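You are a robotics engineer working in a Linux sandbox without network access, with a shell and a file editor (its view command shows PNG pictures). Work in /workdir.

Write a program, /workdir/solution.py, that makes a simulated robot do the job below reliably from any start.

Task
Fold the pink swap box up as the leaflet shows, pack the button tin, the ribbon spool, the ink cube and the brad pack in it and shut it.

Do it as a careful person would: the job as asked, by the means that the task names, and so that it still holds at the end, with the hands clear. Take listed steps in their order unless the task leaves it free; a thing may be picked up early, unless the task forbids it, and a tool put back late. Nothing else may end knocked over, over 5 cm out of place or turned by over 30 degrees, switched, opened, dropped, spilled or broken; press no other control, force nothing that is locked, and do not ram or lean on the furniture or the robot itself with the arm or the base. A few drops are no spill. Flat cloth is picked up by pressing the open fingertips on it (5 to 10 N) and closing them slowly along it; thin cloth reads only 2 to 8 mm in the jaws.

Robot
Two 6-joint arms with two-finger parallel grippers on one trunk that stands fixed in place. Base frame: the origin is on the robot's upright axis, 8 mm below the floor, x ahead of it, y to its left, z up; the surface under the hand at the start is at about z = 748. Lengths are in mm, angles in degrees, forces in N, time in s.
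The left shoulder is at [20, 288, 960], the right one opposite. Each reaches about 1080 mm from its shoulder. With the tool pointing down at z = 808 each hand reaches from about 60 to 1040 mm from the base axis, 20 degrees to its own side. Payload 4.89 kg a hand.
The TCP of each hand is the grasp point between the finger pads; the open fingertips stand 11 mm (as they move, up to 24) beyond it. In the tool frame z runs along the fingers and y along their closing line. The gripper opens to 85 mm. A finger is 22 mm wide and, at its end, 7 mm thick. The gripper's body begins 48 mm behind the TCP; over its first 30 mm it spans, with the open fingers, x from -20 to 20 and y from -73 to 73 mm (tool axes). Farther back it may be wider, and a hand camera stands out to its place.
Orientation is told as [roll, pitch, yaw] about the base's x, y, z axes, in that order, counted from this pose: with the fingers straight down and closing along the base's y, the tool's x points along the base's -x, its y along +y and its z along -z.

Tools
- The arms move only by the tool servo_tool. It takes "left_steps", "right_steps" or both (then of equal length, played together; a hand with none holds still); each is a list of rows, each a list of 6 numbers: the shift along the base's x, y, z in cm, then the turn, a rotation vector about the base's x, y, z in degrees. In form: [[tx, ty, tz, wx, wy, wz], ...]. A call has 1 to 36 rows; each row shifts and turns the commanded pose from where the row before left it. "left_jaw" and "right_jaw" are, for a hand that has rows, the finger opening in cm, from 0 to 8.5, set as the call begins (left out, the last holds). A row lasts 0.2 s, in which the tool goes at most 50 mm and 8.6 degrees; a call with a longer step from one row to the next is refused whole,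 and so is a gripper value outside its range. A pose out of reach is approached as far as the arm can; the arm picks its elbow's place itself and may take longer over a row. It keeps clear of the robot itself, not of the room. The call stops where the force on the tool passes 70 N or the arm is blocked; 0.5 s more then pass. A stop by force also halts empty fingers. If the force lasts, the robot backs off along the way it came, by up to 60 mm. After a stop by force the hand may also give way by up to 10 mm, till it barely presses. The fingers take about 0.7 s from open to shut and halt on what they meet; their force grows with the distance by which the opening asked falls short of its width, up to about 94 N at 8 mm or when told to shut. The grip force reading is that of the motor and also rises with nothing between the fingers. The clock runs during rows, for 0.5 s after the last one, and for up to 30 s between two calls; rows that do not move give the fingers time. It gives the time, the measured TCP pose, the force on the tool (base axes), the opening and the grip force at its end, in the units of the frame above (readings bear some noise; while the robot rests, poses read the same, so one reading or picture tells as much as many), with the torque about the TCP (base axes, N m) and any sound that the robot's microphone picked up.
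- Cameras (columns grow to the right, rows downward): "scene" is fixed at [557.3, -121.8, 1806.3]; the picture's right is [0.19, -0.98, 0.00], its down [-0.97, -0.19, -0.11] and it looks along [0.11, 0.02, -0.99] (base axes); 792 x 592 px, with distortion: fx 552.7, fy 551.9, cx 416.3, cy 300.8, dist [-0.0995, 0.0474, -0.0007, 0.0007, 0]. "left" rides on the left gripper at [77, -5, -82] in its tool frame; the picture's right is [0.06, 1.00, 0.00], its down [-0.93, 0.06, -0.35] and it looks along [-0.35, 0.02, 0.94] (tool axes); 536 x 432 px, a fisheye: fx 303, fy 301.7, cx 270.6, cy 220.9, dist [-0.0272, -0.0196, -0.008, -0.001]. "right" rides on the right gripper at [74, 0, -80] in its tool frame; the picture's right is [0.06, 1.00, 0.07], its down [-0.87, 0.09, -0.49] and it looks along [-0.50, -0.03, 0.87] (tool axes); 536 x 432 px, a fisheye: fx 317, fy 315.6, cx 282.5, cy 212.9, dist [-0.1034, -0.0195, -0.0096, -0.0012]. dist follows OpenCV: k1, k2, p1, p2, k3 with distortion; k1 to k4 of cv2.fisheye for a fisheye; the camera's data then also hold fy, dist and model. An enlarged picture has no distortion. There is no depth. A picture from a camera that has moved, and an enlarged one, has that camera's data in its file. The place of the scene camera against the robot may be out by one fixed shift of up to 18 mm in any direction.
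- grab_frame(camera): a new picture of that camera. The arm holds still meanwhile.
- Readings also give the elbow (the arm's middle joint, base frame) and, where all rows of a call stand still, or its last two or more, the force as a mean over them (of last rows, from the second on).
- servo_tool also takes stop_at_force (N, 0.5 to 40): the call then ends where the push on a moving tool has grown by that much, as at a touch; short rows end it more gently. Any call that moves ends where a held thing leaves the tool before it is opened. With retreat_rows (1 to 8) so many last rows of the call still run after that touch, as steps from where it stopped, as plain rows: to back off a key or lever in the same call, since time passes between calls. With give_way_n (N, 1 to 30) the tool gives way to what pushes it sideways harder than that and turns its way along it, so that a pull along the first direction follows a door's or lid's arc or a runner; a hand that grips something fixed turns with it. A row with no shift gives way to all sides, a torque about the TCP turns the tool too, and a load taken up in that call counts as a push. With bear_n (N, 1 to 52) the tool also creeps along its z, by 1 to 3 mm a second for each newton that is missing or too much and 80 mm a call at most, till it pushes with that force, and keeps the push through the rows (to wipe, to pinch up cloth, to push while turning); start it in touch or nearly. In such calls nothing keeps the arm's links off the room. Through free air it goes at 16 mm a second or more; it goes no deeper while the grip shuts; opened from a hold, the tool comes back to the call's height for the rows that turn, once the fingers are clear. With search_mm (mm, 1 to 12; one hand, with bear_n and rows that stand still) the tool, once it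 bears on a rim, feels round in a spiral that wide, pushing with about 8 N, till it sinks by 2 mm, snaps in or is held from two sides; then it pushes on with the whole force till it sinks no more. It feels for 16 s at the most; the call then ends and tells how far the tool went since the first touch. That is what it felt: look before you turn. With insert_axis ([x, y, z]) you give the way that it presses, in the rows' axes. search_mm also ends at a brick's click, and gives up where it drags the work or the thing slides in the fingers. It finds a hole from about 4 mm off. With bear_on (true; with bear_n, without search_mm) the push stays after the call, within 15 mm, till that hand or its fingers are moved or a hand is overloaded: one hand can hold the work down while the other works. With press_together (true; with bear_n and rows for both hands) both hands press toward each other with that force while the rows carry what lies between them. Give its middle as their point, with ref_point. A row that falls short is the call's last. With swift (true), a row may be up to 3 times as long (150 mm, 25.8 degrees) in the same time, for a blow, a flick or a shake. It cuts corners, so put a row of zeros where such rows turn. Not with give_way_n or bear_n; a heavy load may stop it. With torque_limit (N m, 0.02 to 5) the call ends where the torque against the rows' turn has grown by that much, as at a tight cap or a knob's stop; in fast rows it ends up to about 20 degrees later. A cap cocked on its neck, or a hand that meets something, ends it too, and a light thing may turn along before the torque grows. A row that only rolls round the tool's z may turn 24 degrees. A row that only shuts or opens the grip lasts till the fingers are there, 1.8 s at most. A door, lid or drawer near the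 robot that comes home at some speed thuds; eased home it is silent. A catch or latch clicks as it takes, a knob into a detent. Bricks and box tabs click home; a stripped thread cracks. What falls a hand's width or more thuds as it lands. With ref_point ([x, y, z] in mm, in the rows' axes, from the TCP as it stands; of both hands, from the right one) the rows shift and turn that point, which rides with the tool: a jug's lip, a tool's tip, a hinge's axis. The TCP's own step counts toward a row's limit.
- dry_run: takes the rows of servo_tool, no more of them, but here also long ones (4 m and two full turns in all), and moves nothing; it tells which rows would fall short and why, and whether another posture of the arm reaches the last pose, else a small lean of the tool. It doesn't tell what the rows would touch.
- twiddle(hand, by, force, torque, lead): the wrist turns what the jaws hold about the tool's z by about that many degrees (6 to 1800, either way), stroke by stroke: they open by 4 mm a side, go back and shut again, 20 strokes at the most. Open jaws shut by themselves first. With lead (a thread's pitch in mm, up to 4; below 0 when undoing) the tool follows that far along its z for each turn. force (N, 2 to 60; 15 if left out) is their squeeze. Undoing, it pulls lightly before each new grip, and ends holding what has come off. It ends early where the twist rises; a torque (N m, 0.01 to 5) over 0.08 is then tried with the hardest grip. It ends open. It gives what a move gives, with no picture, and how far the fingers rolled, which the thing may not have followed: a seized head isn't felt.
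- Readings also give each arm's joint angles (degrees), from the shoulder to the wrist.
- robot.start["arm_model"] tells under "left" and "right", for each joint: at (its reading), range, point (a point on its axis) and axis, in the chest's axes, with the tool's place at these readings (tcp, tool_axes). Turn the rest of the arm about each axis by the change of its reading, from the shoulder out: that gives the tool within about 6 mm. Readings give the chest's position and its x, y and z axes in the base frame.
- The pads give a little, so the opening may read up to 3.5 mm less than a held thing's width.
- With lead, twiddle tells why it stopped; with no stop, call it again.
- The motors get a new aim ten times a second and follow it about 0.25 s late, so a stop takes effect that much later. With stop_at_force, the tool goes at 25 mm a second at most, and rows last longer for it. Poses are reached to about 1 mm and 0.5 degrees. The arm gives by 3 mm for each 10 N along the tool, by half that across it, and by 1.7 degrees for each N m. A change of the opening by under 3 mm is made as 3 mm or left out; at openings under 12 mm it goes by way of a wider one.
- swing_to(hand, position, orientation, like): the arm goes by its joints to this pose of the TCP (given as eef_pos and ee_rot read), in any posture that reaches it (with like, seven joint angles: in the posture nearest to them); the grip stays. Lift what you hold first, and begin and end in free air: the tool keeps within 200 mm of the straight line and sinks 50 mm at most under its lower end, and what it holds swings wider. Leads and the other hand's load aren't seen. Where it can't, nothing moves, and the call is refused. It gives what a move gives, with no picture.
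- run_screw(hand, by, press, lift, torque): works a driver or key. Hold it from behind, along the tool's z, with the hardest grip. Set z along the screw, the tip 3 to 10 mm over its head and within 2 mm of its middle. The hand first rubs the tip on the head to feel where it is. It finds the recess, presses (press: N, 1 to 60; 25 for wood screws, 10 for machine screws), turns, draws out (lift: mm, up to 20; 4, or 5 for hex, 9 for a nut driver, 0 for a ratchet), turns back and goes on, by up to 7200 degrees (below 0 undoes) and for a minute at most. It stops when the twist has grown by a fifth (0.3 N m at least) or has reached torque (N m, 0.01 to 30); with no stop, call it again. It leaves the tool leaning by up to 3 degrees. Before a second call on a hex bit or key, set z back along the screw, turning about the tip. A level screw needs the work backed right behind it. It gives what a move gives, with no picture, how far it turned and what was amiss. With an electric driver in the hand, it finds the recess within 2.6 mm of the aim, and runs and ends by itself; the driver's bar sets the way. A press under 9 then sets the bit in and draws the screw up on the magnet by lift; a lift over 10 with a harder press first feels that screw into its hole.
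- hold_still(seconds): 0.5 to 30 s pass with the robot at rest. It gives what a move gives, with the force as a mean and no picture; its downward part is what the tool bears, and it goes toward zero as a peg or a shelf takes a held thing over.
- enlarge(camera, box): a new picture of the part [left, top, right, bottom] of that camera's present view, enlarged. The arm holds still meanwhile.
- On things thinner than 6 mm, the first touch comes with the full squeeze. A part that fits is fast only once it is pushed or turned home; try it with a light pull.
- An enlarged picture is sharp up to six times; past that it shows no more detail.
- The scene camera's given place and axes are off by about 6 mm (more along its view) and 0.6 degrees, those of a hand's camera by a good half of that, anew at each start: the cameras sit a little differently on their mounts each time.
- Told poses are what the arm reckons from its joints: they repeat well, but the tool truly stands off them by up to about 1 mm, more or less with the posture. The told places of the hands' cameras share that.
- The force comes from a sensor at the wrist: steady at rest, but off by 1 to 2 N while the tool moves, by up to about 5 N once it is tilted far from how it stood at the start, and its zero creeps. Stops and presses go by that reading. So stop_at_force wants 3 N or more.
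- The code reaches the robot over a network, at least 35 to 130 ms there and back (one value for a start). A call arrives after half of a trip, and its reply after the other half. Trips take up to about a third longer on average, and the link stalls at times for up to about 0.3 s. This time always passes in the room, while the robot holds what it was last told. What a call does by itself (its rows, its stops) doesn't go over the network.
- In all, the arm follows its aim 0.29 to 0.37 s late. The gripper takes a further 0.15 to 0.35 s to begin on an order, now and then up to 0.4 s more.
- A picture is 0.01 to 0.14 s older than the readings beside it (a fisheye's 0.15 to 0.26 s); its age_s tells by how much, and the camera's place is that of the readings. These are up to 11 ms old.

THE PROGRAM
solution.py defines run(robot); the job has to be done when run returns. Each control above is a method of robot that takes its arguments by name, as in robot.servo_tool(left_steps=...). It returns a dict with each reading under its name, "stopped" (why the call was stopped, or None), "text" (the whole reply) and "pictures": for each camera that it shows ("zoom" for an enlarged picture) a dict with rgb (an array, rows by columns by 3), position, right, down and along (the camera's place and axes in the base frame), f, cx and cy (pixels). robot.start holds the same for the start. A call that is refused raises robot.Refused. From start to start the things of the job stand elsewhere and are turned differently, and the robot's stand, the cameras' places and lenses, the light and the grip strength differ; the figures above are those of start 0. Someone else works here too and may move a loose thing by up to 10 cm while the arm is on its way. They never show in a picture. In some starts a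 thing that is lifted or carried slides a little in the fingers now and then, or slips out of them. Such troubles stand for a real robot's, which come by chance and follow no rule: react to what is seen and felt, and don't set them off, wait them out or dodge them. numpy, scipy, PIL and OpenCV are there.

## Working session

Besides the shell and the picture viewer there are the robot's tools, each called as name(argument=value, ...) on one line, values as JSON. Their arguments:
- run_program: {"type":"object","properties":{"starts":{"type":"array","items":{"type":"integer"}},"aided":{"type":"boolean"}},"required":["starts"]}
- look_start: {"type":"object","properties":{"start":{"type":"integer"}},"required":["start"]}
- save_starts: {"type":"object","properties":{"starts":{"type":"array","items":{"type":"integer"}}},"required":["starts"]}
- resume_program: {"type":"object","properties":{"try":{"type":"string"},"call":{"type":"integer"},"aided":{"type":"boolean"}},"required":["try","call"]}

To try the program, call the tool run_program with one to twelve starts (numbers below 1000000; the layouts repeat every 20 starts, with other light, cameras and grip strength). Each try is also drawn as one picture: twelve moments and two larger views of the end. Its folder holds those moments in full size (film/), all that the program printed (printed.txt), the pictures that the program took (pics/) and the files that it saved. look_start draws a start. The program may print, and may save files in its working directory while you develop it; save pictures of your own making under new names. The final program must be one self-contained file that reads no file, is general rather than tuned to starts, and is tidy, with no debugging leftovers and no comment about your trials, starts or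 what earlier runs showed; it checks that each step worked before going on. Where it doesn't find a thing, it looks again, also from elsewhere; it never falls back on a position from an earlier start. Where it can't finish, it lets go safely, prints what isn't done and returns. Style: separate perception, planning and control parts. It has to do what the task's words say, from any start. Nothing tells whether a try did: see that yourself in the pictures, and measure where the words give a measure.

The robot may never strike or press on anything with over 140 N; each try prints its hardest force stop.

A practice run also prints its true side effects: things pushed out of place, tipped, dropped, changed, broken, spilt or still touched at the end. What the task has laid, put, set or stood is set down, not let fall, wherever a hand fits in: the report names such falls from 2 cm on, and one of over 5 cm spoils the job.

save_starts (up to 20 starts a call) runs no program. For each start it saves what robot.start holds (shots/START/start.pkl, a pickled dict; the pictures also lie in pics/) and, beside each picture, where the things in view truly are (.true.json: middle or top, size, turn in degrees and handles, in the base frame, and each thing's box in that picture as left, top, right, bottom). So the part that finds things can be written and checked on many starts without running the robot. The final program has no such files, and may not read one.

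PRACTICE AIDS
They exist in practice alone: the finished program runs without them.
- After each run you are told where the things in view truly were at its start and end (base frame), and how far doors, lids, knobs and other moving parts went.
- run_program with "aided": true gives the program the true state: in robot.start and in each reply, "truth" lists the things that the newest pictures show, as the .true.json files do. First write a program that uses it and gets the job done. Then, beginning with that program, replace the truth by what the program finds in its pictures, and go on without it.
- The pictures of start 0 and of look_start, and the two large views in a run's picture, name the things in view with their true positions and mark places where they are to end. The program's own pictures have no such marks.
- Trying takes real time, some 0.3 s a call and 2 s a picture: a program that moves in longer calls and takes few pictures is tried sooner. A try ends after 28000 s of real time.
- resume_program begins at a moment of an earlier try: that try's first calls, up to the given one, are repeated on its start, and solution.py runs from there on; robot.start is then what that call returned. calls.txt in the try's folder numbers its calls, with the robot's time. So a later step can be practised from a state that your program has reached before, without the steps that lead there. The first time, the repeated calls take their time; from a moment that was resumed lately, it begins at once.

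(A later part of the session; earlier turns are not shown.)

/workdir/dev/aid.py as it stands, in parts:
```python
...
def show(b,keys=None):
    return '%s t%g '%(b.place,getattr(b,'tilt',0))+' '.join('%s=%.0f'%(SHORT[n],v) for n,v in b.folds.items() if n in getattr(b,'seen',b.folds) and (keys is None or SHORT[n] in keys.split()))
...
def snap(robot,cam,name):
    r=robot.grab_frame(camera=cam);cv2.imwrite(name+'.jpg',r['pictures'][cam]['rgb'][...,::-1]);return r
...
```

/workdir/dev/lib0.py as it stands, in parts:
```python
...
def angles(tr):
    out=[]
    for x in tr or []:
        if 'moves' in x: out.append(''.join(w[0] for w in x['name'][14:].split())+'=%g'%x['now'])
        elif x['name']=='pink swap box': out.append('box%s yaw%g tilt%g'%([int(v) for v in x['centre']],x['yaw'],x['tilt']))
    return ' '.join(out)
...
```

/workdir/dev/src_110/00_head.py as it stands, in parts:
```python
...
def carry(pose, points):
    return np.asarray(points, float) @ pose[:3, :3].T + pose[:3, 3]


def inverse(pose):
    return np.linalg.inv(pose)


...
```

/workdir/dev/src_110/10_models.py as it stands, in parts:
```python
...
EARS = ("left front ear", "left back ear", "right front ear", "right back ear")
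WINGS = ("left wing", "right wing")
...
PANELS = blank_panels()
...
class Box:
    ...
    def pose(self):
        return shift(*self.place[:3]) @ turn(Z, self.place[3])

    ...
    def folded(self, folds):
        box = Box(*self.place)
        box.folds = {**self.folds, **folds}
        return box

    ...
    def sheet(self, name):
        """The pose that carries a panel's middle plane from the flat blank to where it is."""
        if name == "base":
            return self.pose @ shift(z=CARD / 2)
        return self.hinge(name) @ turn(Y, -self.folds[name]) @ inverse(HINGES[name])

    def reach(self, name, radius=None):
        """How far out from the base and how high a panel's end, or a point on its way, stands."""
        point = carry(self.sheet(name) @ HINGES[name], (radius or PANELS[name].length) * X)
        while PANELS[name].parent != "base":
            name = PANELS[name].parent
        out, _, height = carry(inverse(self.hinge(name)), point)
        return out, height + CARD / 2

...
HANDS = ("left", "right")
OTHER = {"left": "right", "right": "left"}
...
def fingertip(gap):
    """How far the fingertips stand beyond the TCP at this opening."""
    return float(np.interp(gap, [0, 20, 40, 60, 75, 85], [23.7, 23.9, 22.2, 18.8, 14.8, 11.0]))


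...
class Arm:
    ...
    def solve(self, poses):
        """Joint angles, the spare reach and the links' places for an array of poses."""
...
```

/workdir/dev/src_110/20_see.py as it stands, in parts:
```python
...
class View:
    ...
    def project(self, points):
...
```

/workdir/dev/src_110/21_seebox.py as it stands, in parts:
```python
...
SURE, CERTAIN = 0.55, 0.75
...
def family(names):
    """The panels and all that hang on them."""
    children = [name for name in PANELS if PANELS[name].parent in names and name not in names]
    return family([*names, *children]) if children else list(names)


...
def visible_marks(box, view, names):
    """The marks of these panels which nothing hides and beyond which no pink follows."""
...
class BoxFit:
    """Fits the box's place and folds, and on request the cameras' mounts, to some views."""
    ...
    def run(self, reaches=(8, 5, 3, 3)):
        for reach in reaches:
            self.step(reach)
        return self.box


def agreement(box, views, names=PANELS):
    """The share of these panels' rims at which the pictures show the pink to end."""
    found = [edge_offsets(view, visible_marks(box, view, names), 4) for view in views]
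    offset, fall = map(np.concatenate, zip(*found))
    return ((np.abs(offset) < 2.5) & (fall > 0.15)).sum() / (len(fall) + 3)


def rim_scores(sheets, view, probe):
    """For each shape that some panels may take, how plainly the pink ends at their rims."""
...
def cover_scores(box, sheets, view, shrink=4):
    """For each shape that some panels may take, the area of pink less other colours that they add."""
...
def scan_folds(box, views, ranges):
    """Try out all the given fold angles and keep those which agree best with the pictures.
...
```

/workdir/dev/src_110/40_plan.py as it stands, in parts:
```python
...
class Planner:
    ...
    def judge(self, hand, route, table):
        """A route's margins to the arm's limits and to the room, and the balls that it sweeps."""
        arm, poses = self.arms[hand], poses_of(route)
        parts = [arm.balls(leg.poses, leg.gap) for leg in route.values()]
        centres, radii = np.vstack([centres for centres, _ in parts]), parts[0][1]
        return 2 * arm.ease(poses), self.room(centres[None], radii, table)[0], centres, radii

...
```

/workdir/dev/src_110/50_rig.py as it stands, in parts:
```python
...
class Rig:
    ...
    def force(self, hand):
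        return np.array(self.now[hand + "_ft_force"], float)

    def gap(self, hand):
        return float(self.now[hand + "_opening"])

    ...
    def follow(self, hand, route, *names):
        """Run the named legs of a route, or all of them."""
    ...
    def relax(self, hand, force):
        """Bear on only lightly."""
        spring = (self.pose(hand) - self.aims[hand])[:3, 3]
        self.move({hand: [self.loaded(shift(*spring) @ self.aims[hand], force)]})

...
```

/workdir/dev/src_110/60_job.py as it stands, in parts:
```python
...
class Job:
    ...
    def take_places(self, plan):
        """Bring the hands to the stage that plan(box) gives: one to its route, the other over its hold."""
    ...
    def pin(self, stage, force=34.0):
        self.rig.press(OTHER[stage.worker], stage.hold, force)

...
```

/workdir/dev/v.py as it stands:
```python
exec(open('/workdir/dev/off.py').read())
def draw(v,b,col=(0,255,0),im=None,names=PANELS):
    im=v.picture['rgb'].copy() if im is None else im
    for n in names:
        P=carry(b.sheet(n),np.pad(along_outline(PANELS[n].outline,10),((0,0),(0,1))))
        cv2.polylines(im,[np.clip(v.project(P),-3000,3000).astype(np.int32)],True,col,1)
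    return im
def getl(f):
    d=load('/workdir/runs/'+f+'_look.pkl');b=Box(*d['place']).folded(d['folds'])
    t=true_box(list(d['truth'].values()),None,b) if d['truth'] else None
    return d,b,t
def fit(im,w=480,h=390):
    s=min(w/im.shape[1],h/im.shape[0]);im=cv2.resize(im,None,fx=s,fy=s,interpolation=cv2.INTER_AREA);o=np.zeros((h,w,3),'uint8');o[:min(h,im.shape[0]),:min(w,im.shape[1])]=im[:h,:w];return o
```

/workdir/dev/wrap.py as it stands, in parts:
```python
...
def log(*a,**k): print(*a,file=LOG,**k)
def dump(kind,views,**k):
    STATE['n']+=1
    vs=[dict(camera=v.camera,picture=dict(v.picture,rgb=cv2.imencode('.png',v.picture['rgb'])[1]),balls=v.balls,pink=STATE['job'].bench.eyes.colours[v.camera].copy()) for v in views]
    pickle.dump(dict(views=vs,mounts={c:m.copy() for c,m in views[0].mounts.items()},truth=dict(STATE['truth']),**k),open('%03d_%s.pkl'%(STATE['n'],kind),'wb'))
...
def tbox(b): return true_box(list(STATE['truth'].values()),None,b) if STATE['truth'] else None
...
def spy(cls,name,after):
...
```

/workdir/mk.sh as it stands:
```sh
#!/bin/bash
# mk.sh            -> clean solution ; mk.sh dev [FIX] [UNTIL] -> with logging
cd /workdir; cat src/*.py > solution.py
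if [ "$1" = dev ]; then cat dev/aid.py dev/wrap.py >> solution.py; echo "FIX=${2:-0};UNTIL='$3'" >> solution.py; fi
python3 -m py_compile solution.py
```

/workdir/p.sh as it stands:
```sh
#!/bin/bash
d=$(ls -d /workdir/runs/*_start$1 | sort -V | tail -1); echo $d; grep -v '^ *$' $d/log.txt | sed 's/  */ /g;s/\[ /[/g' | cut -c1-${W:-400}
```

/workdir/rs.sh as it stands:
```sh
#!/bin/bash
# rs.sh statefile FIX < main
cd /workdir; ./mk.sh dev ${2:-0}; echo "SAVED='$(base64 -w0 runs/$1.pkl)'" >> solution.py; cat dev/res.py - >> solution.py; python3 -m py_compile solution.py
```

```bash
cd /workdir && cat src/40_plan.py
```

```text
# ======================================================================================
# Planning: which hand does what, and in which posture
# ======================================================================================

Stage = namedtuple("Stage", "score worker route hold")
NO_STAGE = Stage(-np.inf, None, None, None)
AMPLE, CRAMPED = 40.0, -12.0
HOVER = 100.0
ASIDE = 440.0
SIDEWAYS = -45, 0, 45, 135, 180, 225


def flipped(route):
    return {name: leg._replace(poses=[pose @ turn(Z, 180) for pose in leg.poses])
            for name, leg in route.items()}


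def corrected(route, correction):
    return {name: leg._replace(poses=[correction @ pose for pose in leg.poses])
            for name, leg in route.items()}


def either_way(routes):
    return [variant for route in routes for variant in (route, flipped(route))]


def hover(hold):
    return behind(above(hold, 15), HOVER)


def poses_of(route):
    return np.array([pose for leg in route.values() for pose in leg.poses])


def swept(box, *passing):
    """Points of the card above the table, as it stands and as it passes through some folds."""
    return np.vstack([box.folded(folds).raised_points() for folds in ({}, *passing)])


def apart(centres, radii, others, other_radii):
    """For each set of balls (sets x balls x 3), its distance from the other balls."""
    gaps = np.full(len(centres), np.inf)
    for radius in np.unique(other_radii):
        tree = cKDTree(others[..., other_radii == radius, :].reshape(-1, 3))
        near = tree.query(centres, distance_upper_bound=radius + radii.max() + 2 * AMPLE)[0]
        gaps = np.minimum(gaps, (near - radii - radius).reshape(len(centres), -1).min(axis=1))
    return gaps


def comfort(*margins):
    """One score from several margins: mainly the worst, which is below 0 if the plan fails."""
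    margins = np.array(np.broadcast_arrays(*margins), float)
    shortfall = np.maximum(2 * AMPLE - margins, 0).mean(axis=0)
    return np.minimum(margins.min(axis=0), AMPLE) - 0.05 * shortfall


def stagger(arms, tracks):
    """The clearance between two moving arms, and by how many rows the right should lag for it."""
    (left, radii), (right, _) = (arms[hand].balls(tracks[hand], 60.0) for hand in HANDS)
    gaps = np.array([apart(right, radii, balls, radii) for balls in left])
    rows = np.arange(-len(right), len(left) + len(right))

    def clearance(lag):
        passing = gaps[np.clip(rows, 0, len(left) - 1), np.clip(rows - lag, 0, len(right) - 1)]
        return min(passing.min(), 30) - abs(lag) / 10

    return max((clearance(lag), lag) for lag in range(-len(right), len(left) + 1))


class Planner:
    def __init__(self, arms):
        self.arms = arms
        self.leaflet = self.obstacles = self.outlines = self.ground = self.aisle = None

    def furnish(self, box, leaflet, board, ground):
        """Take note of the leaflet, which leans back from its foot, the loaded board and the table.

        There may be a wall beside the table, so the arms should not swing out much beyond these.
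        """
        foot, rim = (at_height(along_outline(outline, 12.0), box.place[2]) for outline in (leaflet, board))
        slope = Z + 0.45 * unit(foot.mean(axis=0) * (1, 1, 0))
        self.leaflet = np.vstack([foot + height * slope for height in range(0, 300, 12)])
        self.obstacles = cKDTree(np.vstack([self.leaflet, rim + 15 * Z]))
        self.outlines = [(leaflet, 35.0), (board, 0.0)]
        self.ground = ground
        self.aisle = min(ground[:, 1].min() - 130, -590), max(ground[:, 1].max() + 130, 590)

    def admit_to_board(self):
        self.obstacles = cKDTree(self.leaflet)

    def park(self, hand, table, aside=210.0):
        """A pose near the trunk, out of the scene camera's way."""
        return shift(400, aside * self.arms[hand].mirror[1], table + 310) @ tilt(15, 180) @ DOWN

    def home(self, hand, place, back=190.0, height=295.0):
        """A pose above everything on the table from which the hand's camera looks at a place."""
        arm = self.arms[hand]
        way = arm.shoulder[:2] - place[:2]
        stand = shift(max(back, np.linalg.norm(way) - 780), -50 * arm.mirror[1], height)
        poses = (shift(*place[:3]) @ turn(Z, atan2(way[1], way[0]) - aside * arm.mirror[1]) @ stand
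                 for aside in range(0, 181, 5))
        pose = next(pose for pose in poses if np.linalg.norm(pose[:2, 3] - arm.shoulder[:2]) > 330)
        if abs(pose[1, 3]) > 470 and back > 200:
            return self.home(hand, place, back - 20, height)
        return pose @ tilt(15) @ turn(Z, 180) @ DOWN

    def nearest(self, place):
        return min(HANDS, key=lambda hand: np.linalg.norm(self.arms[hand].shoulder - place[:3]))

    def overhead(self, hand, place, yaw, height=230.0):
        """An upright pose over a place; at yaw 0 the camera is on the shoulder's side."""
        way = place[:2] - self.arms[hand].shoulder[:2]
        return shift(*place[:3]) @ shift(z=height) @ turn(Z, atan2(way[1], way[0]) + yaw) @ DOWN

    def room(self, centres, radii, table):
        """How far each set of balls keeps from the obstacles, the aisle's sides and the table top."""
        things = self.obstacles.query(centres, distance_upper_bound=200)[0] - radii
        sides = np.minimum(centres[..., 1] - self.aisle[0], self.aisle[1] - centres[..., 1]) - radii
        height = (centres[..., 2] - radii - table)[..., FINGER_BALLS:]
        margins = 2 * things, AMPLE + sides / 2, 4 * height
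        return np.min([margin.reshape(len(centres), -1).min(axis=1) for margin in margins], axis=0)

    def judge(self, hand, route, table):
        """A route's margins to the arm's limits and to the room, and the balls that it sweeps."""
        arm, poses = self.arms[hand], poses_of(route)
        parts = [arm.balls(leg.poses, leg.gap) for leg in route.values()]
        centres, radii = np.vstack([centres for centres, _ in parts]), parts[0][1]
        return 2 * arm.ease(poses), self.room(centres[None], radii, table)[0], centres, radii

    def pair(self, box, routes, holds, keep_off, workers=HANDS, sequel=None):
        """The best way for one hand to run one of the routes while the other takes one of the holds.

        sequel(box, hold) gives a pose that the holding hand must be able to take next.
        """
        best = NO_STAGE
        later = [[sequel(box, hold) for hold in holds]] if sequel else []
        paths = np.stack([hover(holds), (hover(holds) + holds) / 2, holds, *later], axis=1)
        card = cKDTree(keep_off)
        for worker in workers:
            arm = self.arms[OTHER[worker]]
            centres, radii = arm.balls(paths, 0.0)
            ease, room = 2 * arm.ease(paths), self.room(centres, radii, box.place[2])
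            to_card = card.query(centres[:, :3, :HAND_BALLS], distance_upper_bound=90)[0]
            free = 3 * (to_card - radii[:HAND_BALLS]).min(axis=(1, 2))
            usable = np.argsort(-comfort(ease, room, free))[:400]
            for route in routes:
                reach, space, track, sizes = self.judge(worker, route, box.place[2])
                if min(reach, space) < best.score:
                    continue
                gaps = apart(centres[usable, 2:], radii, track, sizes)
                gaps = np.minimum(gaps, apart(centres[usable, :2], radii, track[[0, 1, -1]], sizes))
                scores = comfort(reach, space, ease[usable], room[usable], free[usable], gaps)
                scores -= 20 * (1 + holds[usable, 2, 2])
                if scores.max() > best.score + 2:
                    stage = Stage(scores.max(), worker, route, holds[usable[scores.argmax()]])
                    stage = stage._replace(score=min(stage.score, 10 + self.crossing(box, stage)))
                    best = max(best, stage, key=lambda option: option.score)
        return best

    def crossing(self, box, stage):
        """The clearance between the arms on their ways from their lookouts to a stage and back."""
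        clearances = []
        for pose in poses_of(stage.route)[[0, -1]]:
            goals = {stage.worker: pose, OTHER[stage.worker]: hover(stage.hold)}
            tracks = {hand: [self.home(hand, box.place)] for hand in HANDS}
            for hand, track in tracks.items():
                track += self.arms[hand].glide(track[0], goals[hand], 7)
            clearances.append(stagger(self.arms, tracks)[0])
        return min(clearances)

    def beside(self, box, routes, worker, other):
        """The best of the routes for one hand while the other stands at a given pose."""
        centres, radii = self.arms[OTHER[worker]].balls([other], 0.0)
        stages = []
        for route in routes:
            reach, space, track, sizes = self.judge(worker, route, box.place[2])
            score = comfort(reach, space, apart(centres, radii, track, sizes)[0])
            stages.append(Stage(score, worker, route, None))
        return max(stages, key=lambda stage: stage.score)

    def passage(self, box, hand, goal, other):
        """The margin of a hand's way in to a goal, past the box and the other hand."""
        arm = self.arms[hand]
        centres, radii = arm.balls(arm.glide(self.home(hand, box.place, 330), goal, 12), 30.0)
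        card = (cKDTree(box.points()).query(centres)[0] - radii).min()
        return 15 + 2 * min(card, apart(*self.arms[OTHER[hand]].balls([other], 0.0), centres, radii)[0])

    def pinned_stage(self, box, routes, passing):
        """The best way to run one of routes(box) on the pinned box while it passes through some folds."""
        return self.pair(box, either_way(routes(box)), base_holds(box), swept(box, *passing))

    def lock_stage(self, box):
        routes, holds = either_way(front_lock_routes(box)), base_holds(box, SIDEWAYS)
        keep_off = swept(box, *(dict(zip(FRONT, (90, 90, fold))) for fold in (0, 45)))
        return self.pair(box, routes, holds, keep_off, sequel=tab_press)

    def wing_stage(self, wing, box, hand, pose):
        return self.beside(box, either_way(wing_routes(box, wing)), OTHER[hand], pose)

    def flap_stage(self, box, hand, pose):
        return self.pair(box, list(flap_routes(box, pose)), base_holds(box), box.raised_points(), [hand])

    def shut_stage(self, box):
        return self.pair(box, either_way(shut_routes(box)), wall_holds(box), np.zeros((0, 3)))

    def margins(self, panel, box, hand, pose):
        """The margins for folding a wing or the flap while a hand at this pose holds the lid.

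        The box stays as it stands for the flap, so it must suit the packing and the shutting too.
        """
        if panel in WINGS:
            stage = self.wing_stage(panel, box, hand, pose)
            yield stage.score
            yield self.passage(box, OTHER[hand], stage.route["near"].poses[0], pose)
        else:
            rest = lid_raised(box, 40).folded({"flap": 66.0})
            yield self.card_room(rest)
            stage = self.flap_stage(box, hand, pose)
            yield stage.score
            yield self.passage(box, OTHER[hand], hover(stage.hold), pose)
            yield self.shut_stage(rest).score

    def spin(self, panel, box, hand, pose):
        """The shift and turn of the held box that suit the folding of a panel best, with their score."""
        move, best = self.roomier(box, radius=170.0), (-np.inf, 0)
        for yaw in sorted(range(-300, 301, 15), key=abs):
            leg, cost = spin_leg(box, pose, yaw, move), abs(yaw) / 40
            reach, space, _, _ = self.judge(hand, {"spin": leg}, box.place[2])
            score = min(15 + reach, space, AMPLE)
            if reach <= 0 or score - cost <= best[0]:
                continue
            for margin in self.margins(panel, box.moved(*move[:2], yaw), hand, leg.poses[-1]):
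                score = min(score, margin)
                if score - cost <= best[0]:
                    break
            best = max(best, (score - cost, yaw))
        return best[0], move, best[1]

    def lid_stage(self, box):
        """The best way to take hold of the lid, in view of the folds to be made with that grip."""
        keep_off, holds, held = swept(box, UPRIGHT), base_holds(box), balanced(box)
        panels = [wing for wing in WINGS if box.folds[wing] < 45] + ["flap"]
        stages = [self.pair(box, [route], holds, keep_off, [hand])
                  for route in either_way(lid_routes(box)) for hand in HANDS]
        stages.sort(key=lambda stage: -stage.score)
        easing = held.sheet("lid") @ inverse(lid_raised(box, 90).sheet("lid"))
        best, outlook = stages[0], -np.inf
        for stage in stages:
            if stage.route is None:
                break
            pose = easing @ stage.route["pinch"].poses[0]
            score = min(stage.score, AMPLE / 2)
            for panel in panels:
                if score > outlook:
                    score = min(score, self.spin(panel, held, stage.worker, pose)[0])
            if score > outlook:
                best, outlook = stage, score
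        return best

    def card_room(self, box):
        """The margin by which the open box keeps off the leaflet and from over the supplies."""
        points, (board, _) = box.raised_points(), self.outlines[-1]
        return min(2 * (self.obstacles.query(points)[0].min() - 8), outside(board, points).min() - 25)

    def leeway(self, box, moves, zones):
        """The margins by which the slid box stays on the table, and it and its zones off other things."""
        card = box.points()[::2]
        margins = [(-outside(self.ground, box.place[:3] + moves) - 45) / 2]
        for outline, keep in self.outlines:
            margins.append(2 * (outside(outline, zones + moves[:, None]).min(axis=1) - keep))
            now = min(outside(outline, card).min(), 12.0)
            passing = [outside(outline, card + part * moves[:, None]).min(axis=1)
                       for part in (0.2, 0.4, 0.7, 1.0)]
            margins.append(AMPLE + 10 * np.minimum(np.min(passing, axis=0) - now + 1, 0))
        return margins

    def relief(self, box, plan, score):
        """A short slide of the box after which plan(box) gives a clearly better score, if there is one."""
        moves = np.vstack([circle(radius)[::3] for radius in (30.0, 60.0)])
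        leeways = np.min(self.leeway(box, moves, carry(box.pose, circle(110.0))), axis=0)
        best, bar = np.zeros(3), score + 6
        for move, leeway in zip(moves, leeways):
            if leeway > max(bar, 10):
                merit = min(plan(box.moved(*move[:2])).score, leeway)
                if merit > bar:
                    best, bar = move, merit + 2
        return best

    def roomier(self, box, edges=(), choices=(), radius=125.0):
        """The shift of the box that leaves room round it and at some panels' edges.

        It also brings one route out of each of the choices within a hand's reach.
        """
        moves = level_grid(np.zeros(3), 210, 15).reshape(-1, 3)
        moves = moves[(outside(self.ground, box.place[:3] + moves) < -60) | ~moves.any(axis=1)]
        zones = np.vstack([carry(box.hinge(name), circle(1.0) * (25, 50, 0) + (PANELS[name].length + 8) * X)
                           for name in edges] + [carry(box.pose, circle(radius))])
        margins, strain = self.leeway(box, moves, zones), 0.0
        for arm in self.arms.values():
            far = np.linalg.norm((box.place[:3] + moves - arm.shoulder)[:, :2], axis=1)
            near = np.linalg.norm((zones + moves[:, None] - arm.shoulder)[..., :2], axis=-1).min(axis=1)
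            strain += np.maximum(far - 780, 0) + np.maximum(390 - near, 0)
        shifts = np.array([shift(*move) for move in moves])[:, None]
        for routes in choices:
            margins.append(np.max([1.5 * arm.ease(shifts @ poses_of(route))
                                   for route in either_way(routes) for arm in self.arms.values()], axis=0))
        effort = np.linalg.norm(moves, axis=1) / 8 + 4 * moves.any(axis=1)
        return moves[np.argmax(comfort(*margins) - strain / 3 - effort)]

    def fetch(self, box, item, others):
        """The best way to carry a supply into the box, low over whatever lies between."""
        things = np.vstack([box.raised_points()] + [item_points(other) for other in others])
        near, plan = cKDTree(things), cKDTree(things[:, :2])
        width, best = SUPPLIES[item.name].width, NO_STAGE
        fingers = [(x, side * (width / 2 + y), 12) for x in (-8, 0, 8) for y in (10, 15) for side in (-1, 1)]
        for (take, put), hand in itertools.product(grips(box, item), HANDS):
            cost = 150 * (1 + take[2, 2]) + 6 * (hand != self.nearest(item.place))
            if AMPLE - cost <= best.score or self.arms[hand].ease([[take], [put]]).min() < 0:
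                continue
            way = [take] + self.arms[hand].glide(take, put, int(np.linalg.norm((put - take)[:3, 3]) / 25) + 3)
            under = plan.query_ball_point([pose[:2, 3] for pose in way], 80.0)
            way = [above(pose, (things[k, 2] - item.place[2]).max(initial=10) + 10 + take[2, 3] - pose[2, 3])
                   for pose, k in zip(way, under)]
            high = shift(*(50 * unit(self.arms[hand].shoulder - take[:3, 3]) + 80 * Z))
            route = {"near": Leg([high @ behind(take, HOVER), behind(take, HOVER)], OPEN),
                     "take": Leg([behind(take, 30), take], width + 18),
                     "carry": Leg(way, width),
                     "put": Leg([put], width),
                     "leave": Leg([behind(put, HOVER), high @ behind(put, HOVER)], OPEN)}
            reach, space, track, sizes = self.judge(hand, route, box.place[2])
            body = 3 * (near.query(track, distance_upper_bound=120)[0] - sizes)[:, FINGER_BALLS:].min()
            gap = 4 * (near.query(carry(take, fingers))[0].min() - 5)
            parked = self.arms[OTHER[hand]].balls([self.park(OTHER[hand], box.place[2], ASIDE)], OPEN)
            cost += np.linalg.norm(difference(take, put)[1]) / 40
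            score = comfort(reach, space, body, gap, apart(*parked, track, sizes)[0]) - cost
            if score > best.score:
                best = Stage(score, hand, route, None)
        return best
```

```bash
cd /workdir && cat > /tmp/a.py <<'E'
exec(open('/workdir/dev/v.py').read())
for f in ('008','009','010','011'):
    d,box,t=getl('111_start407/'+f);views,scans,settled=d['views'],d['scans'],d['settled']
    loose = family([name for ranges in scans for name in ranges])
    firm = [name for name in PANELS if name not in loose]
    bent = [name for name in firm if abs(box.folds.get(name, 0)) > 10 and name not in settled]
    found = BoxFit(box, views, bent, firm).run((10, 6, 3))
    ranges=scans[0];names=family(ranges)
    shapes=[found.folded({names[0]:a}) for a in (0,2,86,88,90,92,94)]
    sheets={n:np.array([s.sheet(n) for s in shapes]) for n in names}
    print(f)
    for v in views: print('  ',v.camera,rim_scores(sheets,v,1.5),cover_scores(found,sheets,v)/100)
    sc=scan_folds(found,views,ranges)
    free=bent+loose
    for s in (sc,found):
        x=BoxFit(s,views,free).run();print('   ',s.folds[names[0]],x.folds[names[0]],agreement(x,views,loose),agreement(x,views),[len(visible_marks(x,v,loose).place) for v in views])
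E
python3 /tmp/a.py
```

```text
008
   scene [0. 0. 0. 0. 0. 0. 0.] [0. 0. 0. 0. 0. 0. 0.]
   left [ 4.8  3.6 -0.8  0.8  1.8  2.   2.2] [0. 0. 0. 0. 0. 0. 0.]
   right [1.7 2.1 1.8 1.8 1.8 1.8 1.8] [1.1 1.  0.  0.  0.  0.  0. ]
    0 0.7206860840021533 0.5 0.9314456035767511 [0, 14, 11]
    89.0 91.00524955934338 0.5 0.9362017804154302 [0, 5, 12]
009
   scene [ 0.   0.   0.   0.   0.   0.  -0.2] [0. 0. 0. 0. 0. 0. 0.]
   left [ 4.8  3.7 -1.2  0.3  1.6  2.1  2.2] [-0.3  0.   0.   0.   0.   0.   0. ]
   right [1.5 1.8 1.7 1.7 1.7 1.7 1.8] [2.4 2.3 0.  0.  0.  0.  0. ]
    0 0.911333178696415 0.5 0.9255952380952381 [0, 14, 11]
    89.0 91.57037041500485 0.5 0.9289940828402367 [0, 5, 12]
010
   scene [0. 0. 0. 0. 0. 0. 0.] [0. 0. 0. 0. 0. 0. 0.]
   left [ 4.6  3.6 -2.1 -1.7 -0.   1.3  2.2] [0. 0. 0. 0. 0. 0. 0.]
   right [0.6 1.5 1.8 1.8 1.8 1.8 1.9] [1.5 1.3 0.  0.  0.  0.  0. ]
    0 1.1649042296649983 0.5185185185185185 0.9191616766467066 [0, 13, 11]
    89.0 93.60858906664583 0.5 0.924219910846954 [0, 5, 12]
011
   scene [0. 0. 0. 0. 0. 0. 0.] [0. 0. 0. 0. 0. 0. 0.]
   left [ 4.9  3.9 -1.9 -1.   0.7  2.   2.6] [0. 0. 0. 0. 0. 0. 0.]
   right [0.8 1.6 1.9 1.9 1.9 1.9 2. ] [1.1 1.  0.  0.  0.  0.  0. ]
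    94 93.3997012005747 0.5 0.9254843517138599 [0, 5, 12]
    89.0 92.92590177525825 0.5 0.9254843517138599 [0, 5, 12]
```

```bash
cd /workdir && cat > dev/t_scan.py <<'E'
exec(open('/workdir/dev/v.py').read())
from multiprocessing import Pool
cv2.setNumThreads(1)
def unclaimed(box, view, names, mm=6):
    marks = visible_marks(box, view, names)
    strokes = view.project(marks.place[:, None] + [[-4], [4]] * marks.along[:, None])
    width = mm * view.picture["f"] / np.linalg.norm(view.pose[:3, 3] - box.place[:3])
    return cv2.polylines(view.clear.copy(), list(strokes.astype(np.int32)), False, 0.0, int(width)+1)
def scan2(box, views, ranges, mm):
    names = family(ranges)
    extent = max(sum(PANELS[name].length for name in names if name not in WINGS + EARS), 50)
    probe = max(1.5, extent * np.radians(max(angles.step for angles in ranges.values())) / 2)
    shapes = [box.folded(dict(zip(ranges, angles))) for angles in itertools.product(*ranges.values())]
    sheets = {name: np.array([shape.sheet(name) for shape in shapes]) for name in names}
    cov=sum(cover_scores(box, sheets, view) / 100 for view in views)
    old=sum(rim_scores(sheets, view, probe) for view in views);new=0
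    for view in views:
        c=view.clear;view.clear=unclaimed(box,view,[n for n in PANELS if n not in names],mm);new=new+rim_scores(sheets,view,probe);view.clear=c
    surprise = [max(abs(shape.folds[name] - box.folds[name]) for name in ranges) / 12 for shape in shapes]
    return np.array(list(itertools.product(*ranges.values()))),old,new,cov,np.exp(-np.square(surprise))
def one(f):
  try:
    d,box,t=getl(f[5:-9]);views,scans,settled=d['views'],d['scans'],d['settled']
    if t is None or not scans: return None
    loose = family([name for ranges in scans for name in ranges])
    firm = [name for name in PANELS if name not in loose]
    bent = [name for name in firm if abs(box.folds.get(name, 0)) > 10 and name not in settled]
    found = BoxFit(box, views, bent, firm).run((10, 6, 3))
    if agreement(found, views, firm) < CERTAIN: return None
    out=[]
    for ranges in scans:
        A,old,new,cov,pri=scan2(found,views,ranges,6)
        if all(n in t.seen for n in ranges): out.append((f[5:-9],len(views),list(ranges),[t.seen[n] for n in ranges],[found.folds[n] for n in ranges],A,old,new,cov,pri))
        found=found.folded(dict(zip(ranges,A[(new+cov+3*pri).argmax()])))
    return out
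  except Exception as e: print(f,e)
if __name__=='__main__':
    F=sorted(glob.glob('runs/09*/*_look.pkl')+glob.glob('runs/1*/*_look.pkl'));print(len(F),flush=True)
    R=[x for r in Pool(2).map(one,F,4) if r for x in r];pickle.dump(R,open('/tmp/scan.pkl','wb'));print(len(R))
E
ls runs/09*/*_look.pkl runs/1*/*_look.pkl | wc -l; (OMP_NUM_THREADS=1 OPENBLAS_NUM_THREADS=1 nohup python3 dev/t_scan.py > /tmp/scan.log 2>&1 &) ; W=900 ./p.sh 401 | tail -22
```

```text
836
 L21 0.91 wt=34(+18) iw=78 lfe=106(+14) rfe=89
# lock_front 2 t=389 c218 
 L22 0.95 wt=36(+21) iw=61(-19) lfe=105(+13)
 gl 0.4 0.95 stage 12 press l 26N r:near+roll+turn [5 -5 0] t1 fw=75 wt=-5 iw=125 r:clasp+rock [-1 2 10] t4 fw=74 wt=-4 iw=124 r:clasp+rock [-3 2 10] t4 fw=74 wt=-4 iw=124 r:clasp+rock [-2 3 10] t3 fw=75 wt=-4 iw=124 r:open+leave [0 1 1] t0 fw=52 wt=15 iw=80 BLOCKED the tabs wedge on the base
 L23 0.94 wt=40(+25) iw=58(-23) lfe=103(+15)
# lock_front 3 t=437 c249 
 L24 0.95 wt=36(+21) iw=61(-19) lfe=104(+16)
 gl 0.1 0.95 stage 12 press l 27N
 STOP@259 stopped in row 5 (right hand): the held thing left the tool; the commanded pose is now the measured one []
 r:near+roll+turn [3 -9 0] t2 fw=73 wt=-5 iw=124 r:clasp+rock [0 6 8] t4 fw=71 wt=-4 iw=124 r:clasp+rock [1 6 7] t4 fw=72 wt=-4 iw=124 r:clasp+rock [-2 5 9] t4 fw=72 wt=-4 iw=124 r:open+leave [-1 1 0] t0 fw=52 wt=15 iw=80 BLOCKED the tabs wedge on the base
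 L25 0.94 wt=36(+21) iw=60(-20) lfe=105(+16)
# lock_front 4 t=486 c281 
 L26 0.94 wt=37(+22) iw=60(-20) lfe=104(+16)
 gl 0.2 0.95 stage 12 press l 23N r:near+roll+turn [-1 -7 0] t1 fw=74 wt=-5 iw=125 r:clasp+rock [-3 1 12] t4 fw=73 wt=-4 iw=124 r:clasp+rock [-3 2 9] t4 fw=74 wt=-4 iw=124 r:clasp+rock [-3 4 9] t4 fw=74 wt=-4 iw=124 r:open+leave [-1 1 1] t0 fw=52 wt=15 iw=80 BLOCKED the tabs wedge on the base
 L27 0.93 wt=41(+26) iw=57(-24) lfe=104(+16)
# lock_front 5 t=535 c312 
 L28 0.94 wt=36(+21) iw=61(-19) lfe=105(+17)
 gl 0.2 0.96 stage 12 press l 24N
 STOP@322 stopped in row 5 (right hand): the held thing left the tool; the commanded pose is now the measured one []
 r:near+roll+turn [5 -7 -1] t2 fw=71 wt=-5 iw=115 r:clasp+rock [-1 5 1] t2 fw=73 wt=-5 iw=98 r:clasp+rock [-1 5 1] t2 fw=74 wt=-5 iw=98 r:clasp+rock [-2 4 1] t2 fw=74 wt=-5 iw=97 r:open+leave [0 1 0] t0 fw=52 wt=14 iw=80 BLOCKED the tabs wedge on the base
 L29 0.93 wt=39(+25) iw=57(-23) ls=90 lfe=104(+16)
real 838.7309083938599
```

```bash
cd /workdir && W=900 ./p.sh 401 | grep -A9 '^# raise_front'; sed -n 160,190p runs/111_start401/calls.txt | cut -c1-260; grep -h -o 'clasp+rock[^:]*' runs/1[01]*/log.txt runs/09*/log.txt| sed 's/  */ /g' | sort | uniq -c | sort -rn | head -70; cat /tmp/scan.log
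```

```text
# raise_front t=272 c146 gl 1.3 0.65 stage 34 press l 28N brace [0 -1 -2] feel -1.3mm 3.7N feel 0.0mm 8.1N dwell 34N 3N iw=16 wt=78 fw=82 r: [0 1 0] 
 L18 0.95 fw=45 wt=48(+6) iw=0(-6)
# lock_front t=304 c164 gl 0.8 0.86 stage 11 press l 25N r:near+roll+turn [0 1 7] t0 fw=90 wt=98 iw=33 
 STOP@174 stopped in row 12 (right hand): the force on the tool passed its limit at 70 N (the readings are from after the stop); the commanded pose is now the measured one []
 r:clasp+rock [-3 0 3] t0 fw=90 wt=67 iw=113 r:open+leave [0 1 0] t0 fw=52 wt=54 iw=64 BLOCKED stopped in row 12 (right hand): the force on the tool passed its limit at 70 N (the readings are from after the stop); the commanded pose is now the measured one
 L19 0.92 fw=51 wt=74(+19) iw=44(-19) lfe=104(+16) rfe=93
# lock_front 1 t=342 c187 
 L20 0.94 wt=52 iw=71(+7) lfe=105(+16)
 gl 1.1 0.92 stage 10 press l 25N r:near+roll+turn [-2 0 0] t0 fw=80 wt=-3 iw=126 r:clasp+rock [0 0 5] t2 fw=82 wt=-4 iw=129 r:clasp+rock [1 1 4] t2 fw=82 wt=-4 iw=129 r:clasp+rock [-1 4 3] t2 fw=82 wt=-4 iw=129 r:open+leave [0 1 1] t0 fw=52 wt=15 iw=80 BLOCKED the tabs wedge on the base
 L21 0.91 wt=34(+18) iw=78 lfe=106(+14) rfe=89
160 302.6 s servo_tool
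161 304.4 s servo_tool
162 304.5 s enlarge
163 304.6 s enlarge
164 304.7 s enlarge
165 310.0 s servo_tool
166 310.1 s grab_frame
167 310.2 s grab_frame
168 312.6 s servo_tool
169 313.9 s servo_tool
170 318.2 s servo_tool
171 319.5 s servo_tool
172 320.4 s servo_tool
173 321.7 s servo_tool
174 325.1 s servo_tool
175 326.7 s servo_tool
176 328.4 s servo_tool
177 330.1 s servo_tool
178 332.2 s servo_tool
179 333.7 s servo_tool
180 335.0 s servo_tool
181 336.3 s servo_tool
182 337.8 s servo_tool
183 338.9 s servo_tool
184 341.6 s servo_tool
185 341.7 s enlarge
186 341.8 s enlarge
187 341.9 s enlarge
188 343.9 s servo_tool
189 343.9 s enlarge
190 344.1 s enlarge
      1 clasp+rock [2 6 4] t0 fw=90 wt=67 iw=113 r
      1 clasp+rock [2 5 9] t0 fw=90 wt=60 iw=119 r
      1 clasp+rock [2 5 7] t0 fw=90 wt=68 iw=112 r
      1 clasp+rock [2 1 4] t0 fw=90 wt=63 iw=117 l
      1 clasp+rock [2 1 2] t0 fw=90 wt=67 iw=113 l
      1 clasp+rock [1 6 7] t4 fw=72 wt=-4 iw=124 r
      1 clasp+rock [1 6 4] t0 fw=90 wt=67 iw=113 r
      1 clasp+rock [1 3 9] t0 fw=89 wt=88 iw=74 l
      1 clasp+rock [1 2 6] t0 fw=90 wt=72 iw=109 r
      1 clasp+rock [1 2 6] t0 fw=90 wt=70 iw=108 l
      1 clasp+rock [1 2 4] t0 fw=89 wt=74 iw=98 r
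      1 clasp+rock [1 2 3] t0 fw=90 wt=71 iw=109 r
      1 clasp+rock [1 1 7] t0 fw=89 wt=78 iw=91 r
      1 clasp+rock [1 1 4] t2 fw=82 wt=-4 iw=129 r
      1 clasp+rock [1 0 5] t0 fw=90 wt=70 iw=107 r
      1 clasp+rock [0 6 8] t4 fw=71 wt=-4 iw=124 r
      1 clasp+rock [0 4 7] t0 fw=89 wt=93 iw=68 l
      1 clasp+rock [0 4 6] t0 fw=90 wt=60 iw=120 l
      1 clasp+rock [0 3 8] t0 fw=89 wt=92 iw=69 l
      1 clasp+rock [0 2 8] t0 fw=90 wt=70 iw=110 r
      1 clasp+rock [0 2 8] t0 fw=89 wt=91 iw=70 r
      1 clasp+rock [0 2 7] t0 fw=89 wt=90 iw=72 l
      1 clasp+rock [0 2 6] t0 fw=90 wt=71 iw=109 r
      1 clasp+rock [0 2 5] t0 fw=90 wt=70 iw=106 r
      1 clasp+rock [0 2 4] t0 fw=90 wt=67 iw=113 r
      1 clasp+rock [0 1 9] t0 fw=90 wt=67 iw=113 l
      1 clasp+rock [0 1 5] t0 fw=90 wt=70 iw=108 l
      1 clasp+rock [0 0 6] t0 fw=90 wt=71 iw=109 r
      1 clasp+rock [0 0 5] t2 fw=82 wt=-4 iw=129 r
      1 clasp+rock [-3 4 9] t4 fw=74 wt=-4 iw=124 r
      1 clasp+rock [-3 3 13] t0 fw=90 wt=70 iw=109 l
      1 clasp+rock [-3 2 9] t4 fw=74 wt=-4 iw=124 r
      1 clasp+rock [-3 2 8] t0 fw=90 wt=64 iw=116 r
      1 clasp+rock [-3 2 10] t4 fw=74 wt=-4 iw=124 r
      1 clasp+rock [-3 2 10] t0 fw=90 wt=60 iw=120 r
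      1 clasp+rock [-3 1 12] t4 fw=73 wt=-4 iw=124 r
      1 clasp+rock [-3 0 3] t0 fw=90 wt=67 iw=113 r
      1 clasp+rock [-3 -1 11] t0 fw=90 wt=70 iw=110 r
      1 clasp+rock [-2 5 9] t4 fw=72 wt=-4 iw=124 r
      1 clasp+rock [-2 4 8] t0 fw=90 wt=61 iw=118 l
      1 clasp+rock [-2 4 1] t2 fw=74 wt=-5 iw=97 r
      1 clasp+rock [-2 3 2] t0 fw=90 wt=72 iw=108 r
      1 clasp+rock [-2 3 10] t3 fw=75 wt=-4 iw=124 r
      1 clasp+rock [-2 3 10] t0 fw=89 wt=96 iw=63 r
      1 clasp+rock [-2 2 9] t0 fw=89 wt=85 iw=79 l
      1 clasp+rock [-2 2 6] t0 fw=90 wt=67 iw=113 l
      1 clasp+rock [-2 0 7] t0 fw=90 wt=72 iw=108 l
      1 clasp+rock [-1 6 7] t0 fw=90 wt=60 iw=120 l
      1 clasp+rock [-1 5 6] t0 fw=90 wt=69 iw=111 l
      1 clasp+rock [-1 5 6] t0 fw=90 wt=64 iw=116 r
      1 clasp+rock [-1 5 1] t2 fw=74 wt=-5 iw=98 r
      1 clasp+rock [-1 5 1] t2 fw=73 wt=-5 iw=98 r
      1 clasp+rock [-1 4 9] t0 fw=89 wt=93 iw=68 l
      1 clasp+rock [-1 4 6] t0 fw=90 wt=67 iw=113 l
      1 clasp+rock [-1 4 3] t2 fw=82 wt=-4 iw=129 r
      1 clasp+rock [-1 3 14] t0 fw=90 wt=72 iw=108 l
      1 clasp+rock [-1 3 13] t0 fw=90 wt=70 iw=108 l
      1 clasp+rock [-1 3 10] t0 fw=90 wt=74 iw=107 l
      1 clasp+rock [-1 2 10] t4 fw=74 wt=-4 iw=124 r
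      1 clasp+rock [-1 1 7] t0 fw=90 wt=69 iw=111 l
      1 clasp+rock [-1 1 10] t0 fw=89 wt=92 iw=69 l
      1 clasp+rock [-1 0 5] t0 fw=90 wt=70 iw=110 l
      1 clasp+rock [ 3 -2 5] t0 fw=90 wt=69 iw=111 l
      1 clasp+rock [ 2 3 11] t0 fw=89 wt=97 iw=62 r
      1 clasp+rock [ 1 -1 8] t0 fw=89 wt=78 iw=91 r
836
```

```bash
cd /workdir && ./rs.sh 111_start401/state_164 <<'E'
def both(keys):
    def after(s,r,*a):
        b=STATE['job'].box;t=tbox(b);log('\n   c%d'%s.robot.calls,*['%s%s F%s g%.0f/%.0f'%(h[0],carry(inverse(b.pose)@s.pose(h),(0,0,fingertip(s.gap(h)))).round().astype(int),(b.pose[:3,:3].T@s.force(h)).round().astype(int),s.gap(h),s.now[h+'_grasp_force']) for h in HANDS],t and show(t,keys).split(']')[1],t and 'tab %.2f %.1f'%t.reach('inner wall',51),s.heard,end='')
    spy(Rig,'play',after)
def main(job):
    stage=job.take_places(job.planner.lock_stage);job.pin(stage,23.0);w=stage.worker;h=OTHER[w];both('fw wt iw')
    log(' judge',job.planner.judge(w,stage.route,job.box.place[2])[:2])
    job.rig.follow(w,stage.route,'near','roll','turn');job.rig.relax(h,5.0);job.rig.follow(w,stage.route,'clasp')
    P=stage.route['rock'].poses
    log('\n',job.rig.arms[w].solve(P)[0])
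    try: job.rig.follow(w,stage.route,'rock')
    except Blocked as e: log(job.rig.now['text'])
    snap(job.rig.robot,'scene','s');snap(job.rig.robot,'left','l');snap(job.rig.robot,'right','r')
E
```

```text
(no output)
```

resume_program(try="111_start401", call=164, aided=true)

```text
start 401: the program ran to its end; ended at 324 s after 13 calls; force stops 0; side effects: swap is still touched; swap front is still touched; swap inner is still touched; picture: runs/112_start401/film.png
truly, at the start (base frame, mm): pink swap box middle [570.0, 82.0, 737.0], turned 7.0 degrees; button tin middle [551.0, -240.0, 751.0], turned -163.0 degrees; pink swap box inside top [570.0, 84.0, 738.0], turned 7.0 degrees; ribbon spool middle [431.0, -270.0, 751.0], turned -162.0 degrees; ink cube middle [487.0, -202.0, 751.0], turned -45.0 degrees; brad pack middle [519.0, -313.0, 751.0], turned 20.0 degrees; supplies board middle [508.0, -251.0, 738.0], turned 156.0 degrees; pink swap box left side middle [454.0, 68.0, 737.0], turned to 0.0 degrees (shut 90.0, open 0.0); pink swap box front wall middle [583.0, -24.0, 737.0], turned to -0.0 degrees (shut 90.0, open 0.0); pink swap box back wall middle [557.0, 188.0, 737.0], turned to -0.0 degrees (shut 90.0, open 0.0); pink swap box wall top middle [586.0, -52.0, 737.0], turned to -0.0 degrees (shut 90.0, open 0.0); pink swap box right side middle [686.0, 97.0, 737.0], turned to 0.0 degrees (shut 90.0, open 0.0); pink swap box left front ear middle [467.0, -38.0, 737.0], turned to -0.0 degrees (shut 90.0, open 0.0); pink swap box left back ear middle [441.0, 174.0, 737.0], turned to 0.0 degrees (shut 90.0, open 0.0); pink swap box inner wall middle [590.0, -79.0, 737.0], turned to -0.0 degrees (shut 90.0, open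 0.0); pink swap box right front ear middle [699.0, -10.0, 737.0], turned to -0.0 degrees (shut 90.0, open 0.0)
truly, at the end (base frame, mm): pink swap box middle [573.0, 83.0, 737.0], turned 6.0 degrees; button tin middle [551.0, -240.0, 751.0], turned -163.0 degrees; pink swap box inside top [573.0, 85.0, 738.0], turned 6.0 degrees; ribbon spool middle [431.0, -270.0, 751.0], turned -162.0 degrees; ink cube middle [487.0, -202.0, 751.0], turned -45.0 degrees; brad pack middle [519.0, -313.0, 751.0], turned 20.0 degrees; pink swap box wall top middle [581.0, 5.0, 788.0], turned to 69.4 degrees (shut 90.0, open 0.0); pink swap box inner wall middle [581.0, 8.0, 764.0], turned to 110.7 degrees (shut 90.0, open 0.0); pink swap box front wall middle [582.0, 2.0, 762.0], turned to 90.2 degrees (shut 90.0, open 0.0); pink swap box left front ear middle [520.0, -1.0, 761.0], turned to 89.7 degrees (shut 90.0, open 0.0); pink swap box right back ear middle [628.0, 169.0, 762.0], turned to 87.4 degrees (shut 90.0, open 0.0); pink swap box back wall middle [562.0, 189.0, 737.0], turned to 0.0 degrees (shut 90.0, open 0.0); pink swap box left back ear middle [502.0, 155.0, 761.0], turned to 89.0 degrees (shut 90.0, open 0.0); pink swap box right side middle [664.0, 93.0, 762.0], turned to 90.5 degrees (shut 90.0, open 0.0); pink swap box right front ear middle [643.0, 12.0, 762.0], turned to 89.7 degrees (shut 90.0, open 0.0); pink swap box left side middle [483.0, 73.0, 762.0], turned to 91.4 degrees (shut 90.0, open 0.0)
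truly, parts that move: pink swap box left side turns from 90 (shut) to 0 (open) degrees: 0 at the start, 0 to 158.6 on the way, 91.4 at the end; pink swap box front wall turns from 90 (shut) to 0 (open) degrees: -0 at the start, -0 to 90.5 on the way, 90.2 at the end; pink swap box back wall turns from 90 (shut) to 0 (open) degrees: -0 at the start, -0 to -0 on the way, 0 at the end; pink swap box wall top turns from 90 (shut) to 0 (open) degrees: -0 at the start, -0 to 98.8 on the way, 69.4 at the end; pink swap box right side turns from 90 (shut) to 0 (open) degrees: 0 at the start, 0 to 158.5 on the way, 90.5 at the end; pink swap box left front ear turns from 90 (shut) to 0 (open) degrees: -0 at the start, -71.3 to 150.3 on the way, 89.7 at the end; pink swap box left back ear turns from 90 (shut) to 0 (open) degrees: 0 at the start, -71.3 to 152.5 on the way, 89 at the end; pink swap box inner wall turns from 90 (shut) to 0 (open) degrees: -0 at the start, -0 to 110.7 on the way, 110.7 at the end
```

```bash
cd /workdir && W=900 ./p.sh 401; cat /tmp/scan.log; cat runs/111_start401/printed.txt runs/110_start401/printed.txt; ls runs/111_start401 | grep -v pkl
```

```text
/workdir/runs/112_start401
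 gl 0.9 0.89 stage 11 press l 24N judge (np.float64(94.7643438300637), np.float64(109.03518020042759))
 c5 l[0 35 8] F[1 1 25] g0/83 r[-31 -183 69] F[-2 1 1] g52/0 t0 fw=44 wt=42 iw=6 tab 33.57 94.1 
 c6 l[0 35 8] F[0 1 24] g0/84 r[-30 -66 30] F[-2 0 5] g53/0 t0 fw=90 wt=90 iw=28 tab -52.07 27.7 
 c7 l[0 35 8] F[1 1 24] g0/84 r[-30 -66 28] F[0 0 5] g35/1 t0 fw=90 wt=98 iw=37 tab -42.64 14.3 r:near+roll+turn [0 0 5] t0 fw=90 wt=98 iw=37 
 c8 l[0 35 8] F[-1 4 9] g0/84 r[-30 -66 27] F[-1 -2 5] g36/3 t0 fw=90 wt=98 iw=37 tab -42.58 14.2 
 c9 l[0 35 8] F[0 3 8] g0/84 r[-30 -71 25] F[0 2 7] g31/1 t0 fw=90 wt=99 iw=52 tab -31.13 5.7 r:clasp [0 2 7] t0 fw=90 wt=99 iw=52 
 [[32.6 39.3 92.3 127.6 98.1 26.5]
 [32.5 39.3 92.3 127.6 98.1 26.5]
 [32.1 39. 93.1 128.6 97. 25.9]
 [31.1 38.3 94.6 130.6 94.7 24.8]
 [30.1 37.6 96. 132.6 92.4 23.8]
 [29. 37. 97.4 134.5 90. 22.7]
 [28. 36.5 98.8 136.3 87.6 21.7]
 [26.9 36.1 100.1 138.1 85.1 20.6]
 [25.8 35.7 101.4 139.8 82.6 19.7]
 [25.7 35.7 101.5 139.9 82.5 19.5]
 [25.7 35.7 101.6 139.9 82.5 19.5]
 [28.8 37. 97.8 134.7 90. 22.4]]
 c10 l[1 34 8] F[2 0 5] g0/84 r[-31 -79 27] F[-13 -3 12] g9/75 t0 fw=90 wt=69 iw=111 tab -6.09 3.0 r:rock [-13 -3 12] t0 fw=90 wt=69 iw=111 
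836
709
Stopped: the tabs wedge on the base. Not done: lock the front wall over the ears; raise the back wall; fold the lid's wings and flap; pack the button tin; pack the ribbon spool; pack the ink cube; pack the brad pack; shut the box.
Stopped: the tabs wedge on the base. Not done: lock the front wall over the ears; raise the back wall; fold the lid's wings and flap; pack the button tin; pack the ribbon spool; pack the ink cube; pack the brad pack; shut the box.
calls.txt
film
film.png
log.txt
pics
printed.txt
solution.py
```

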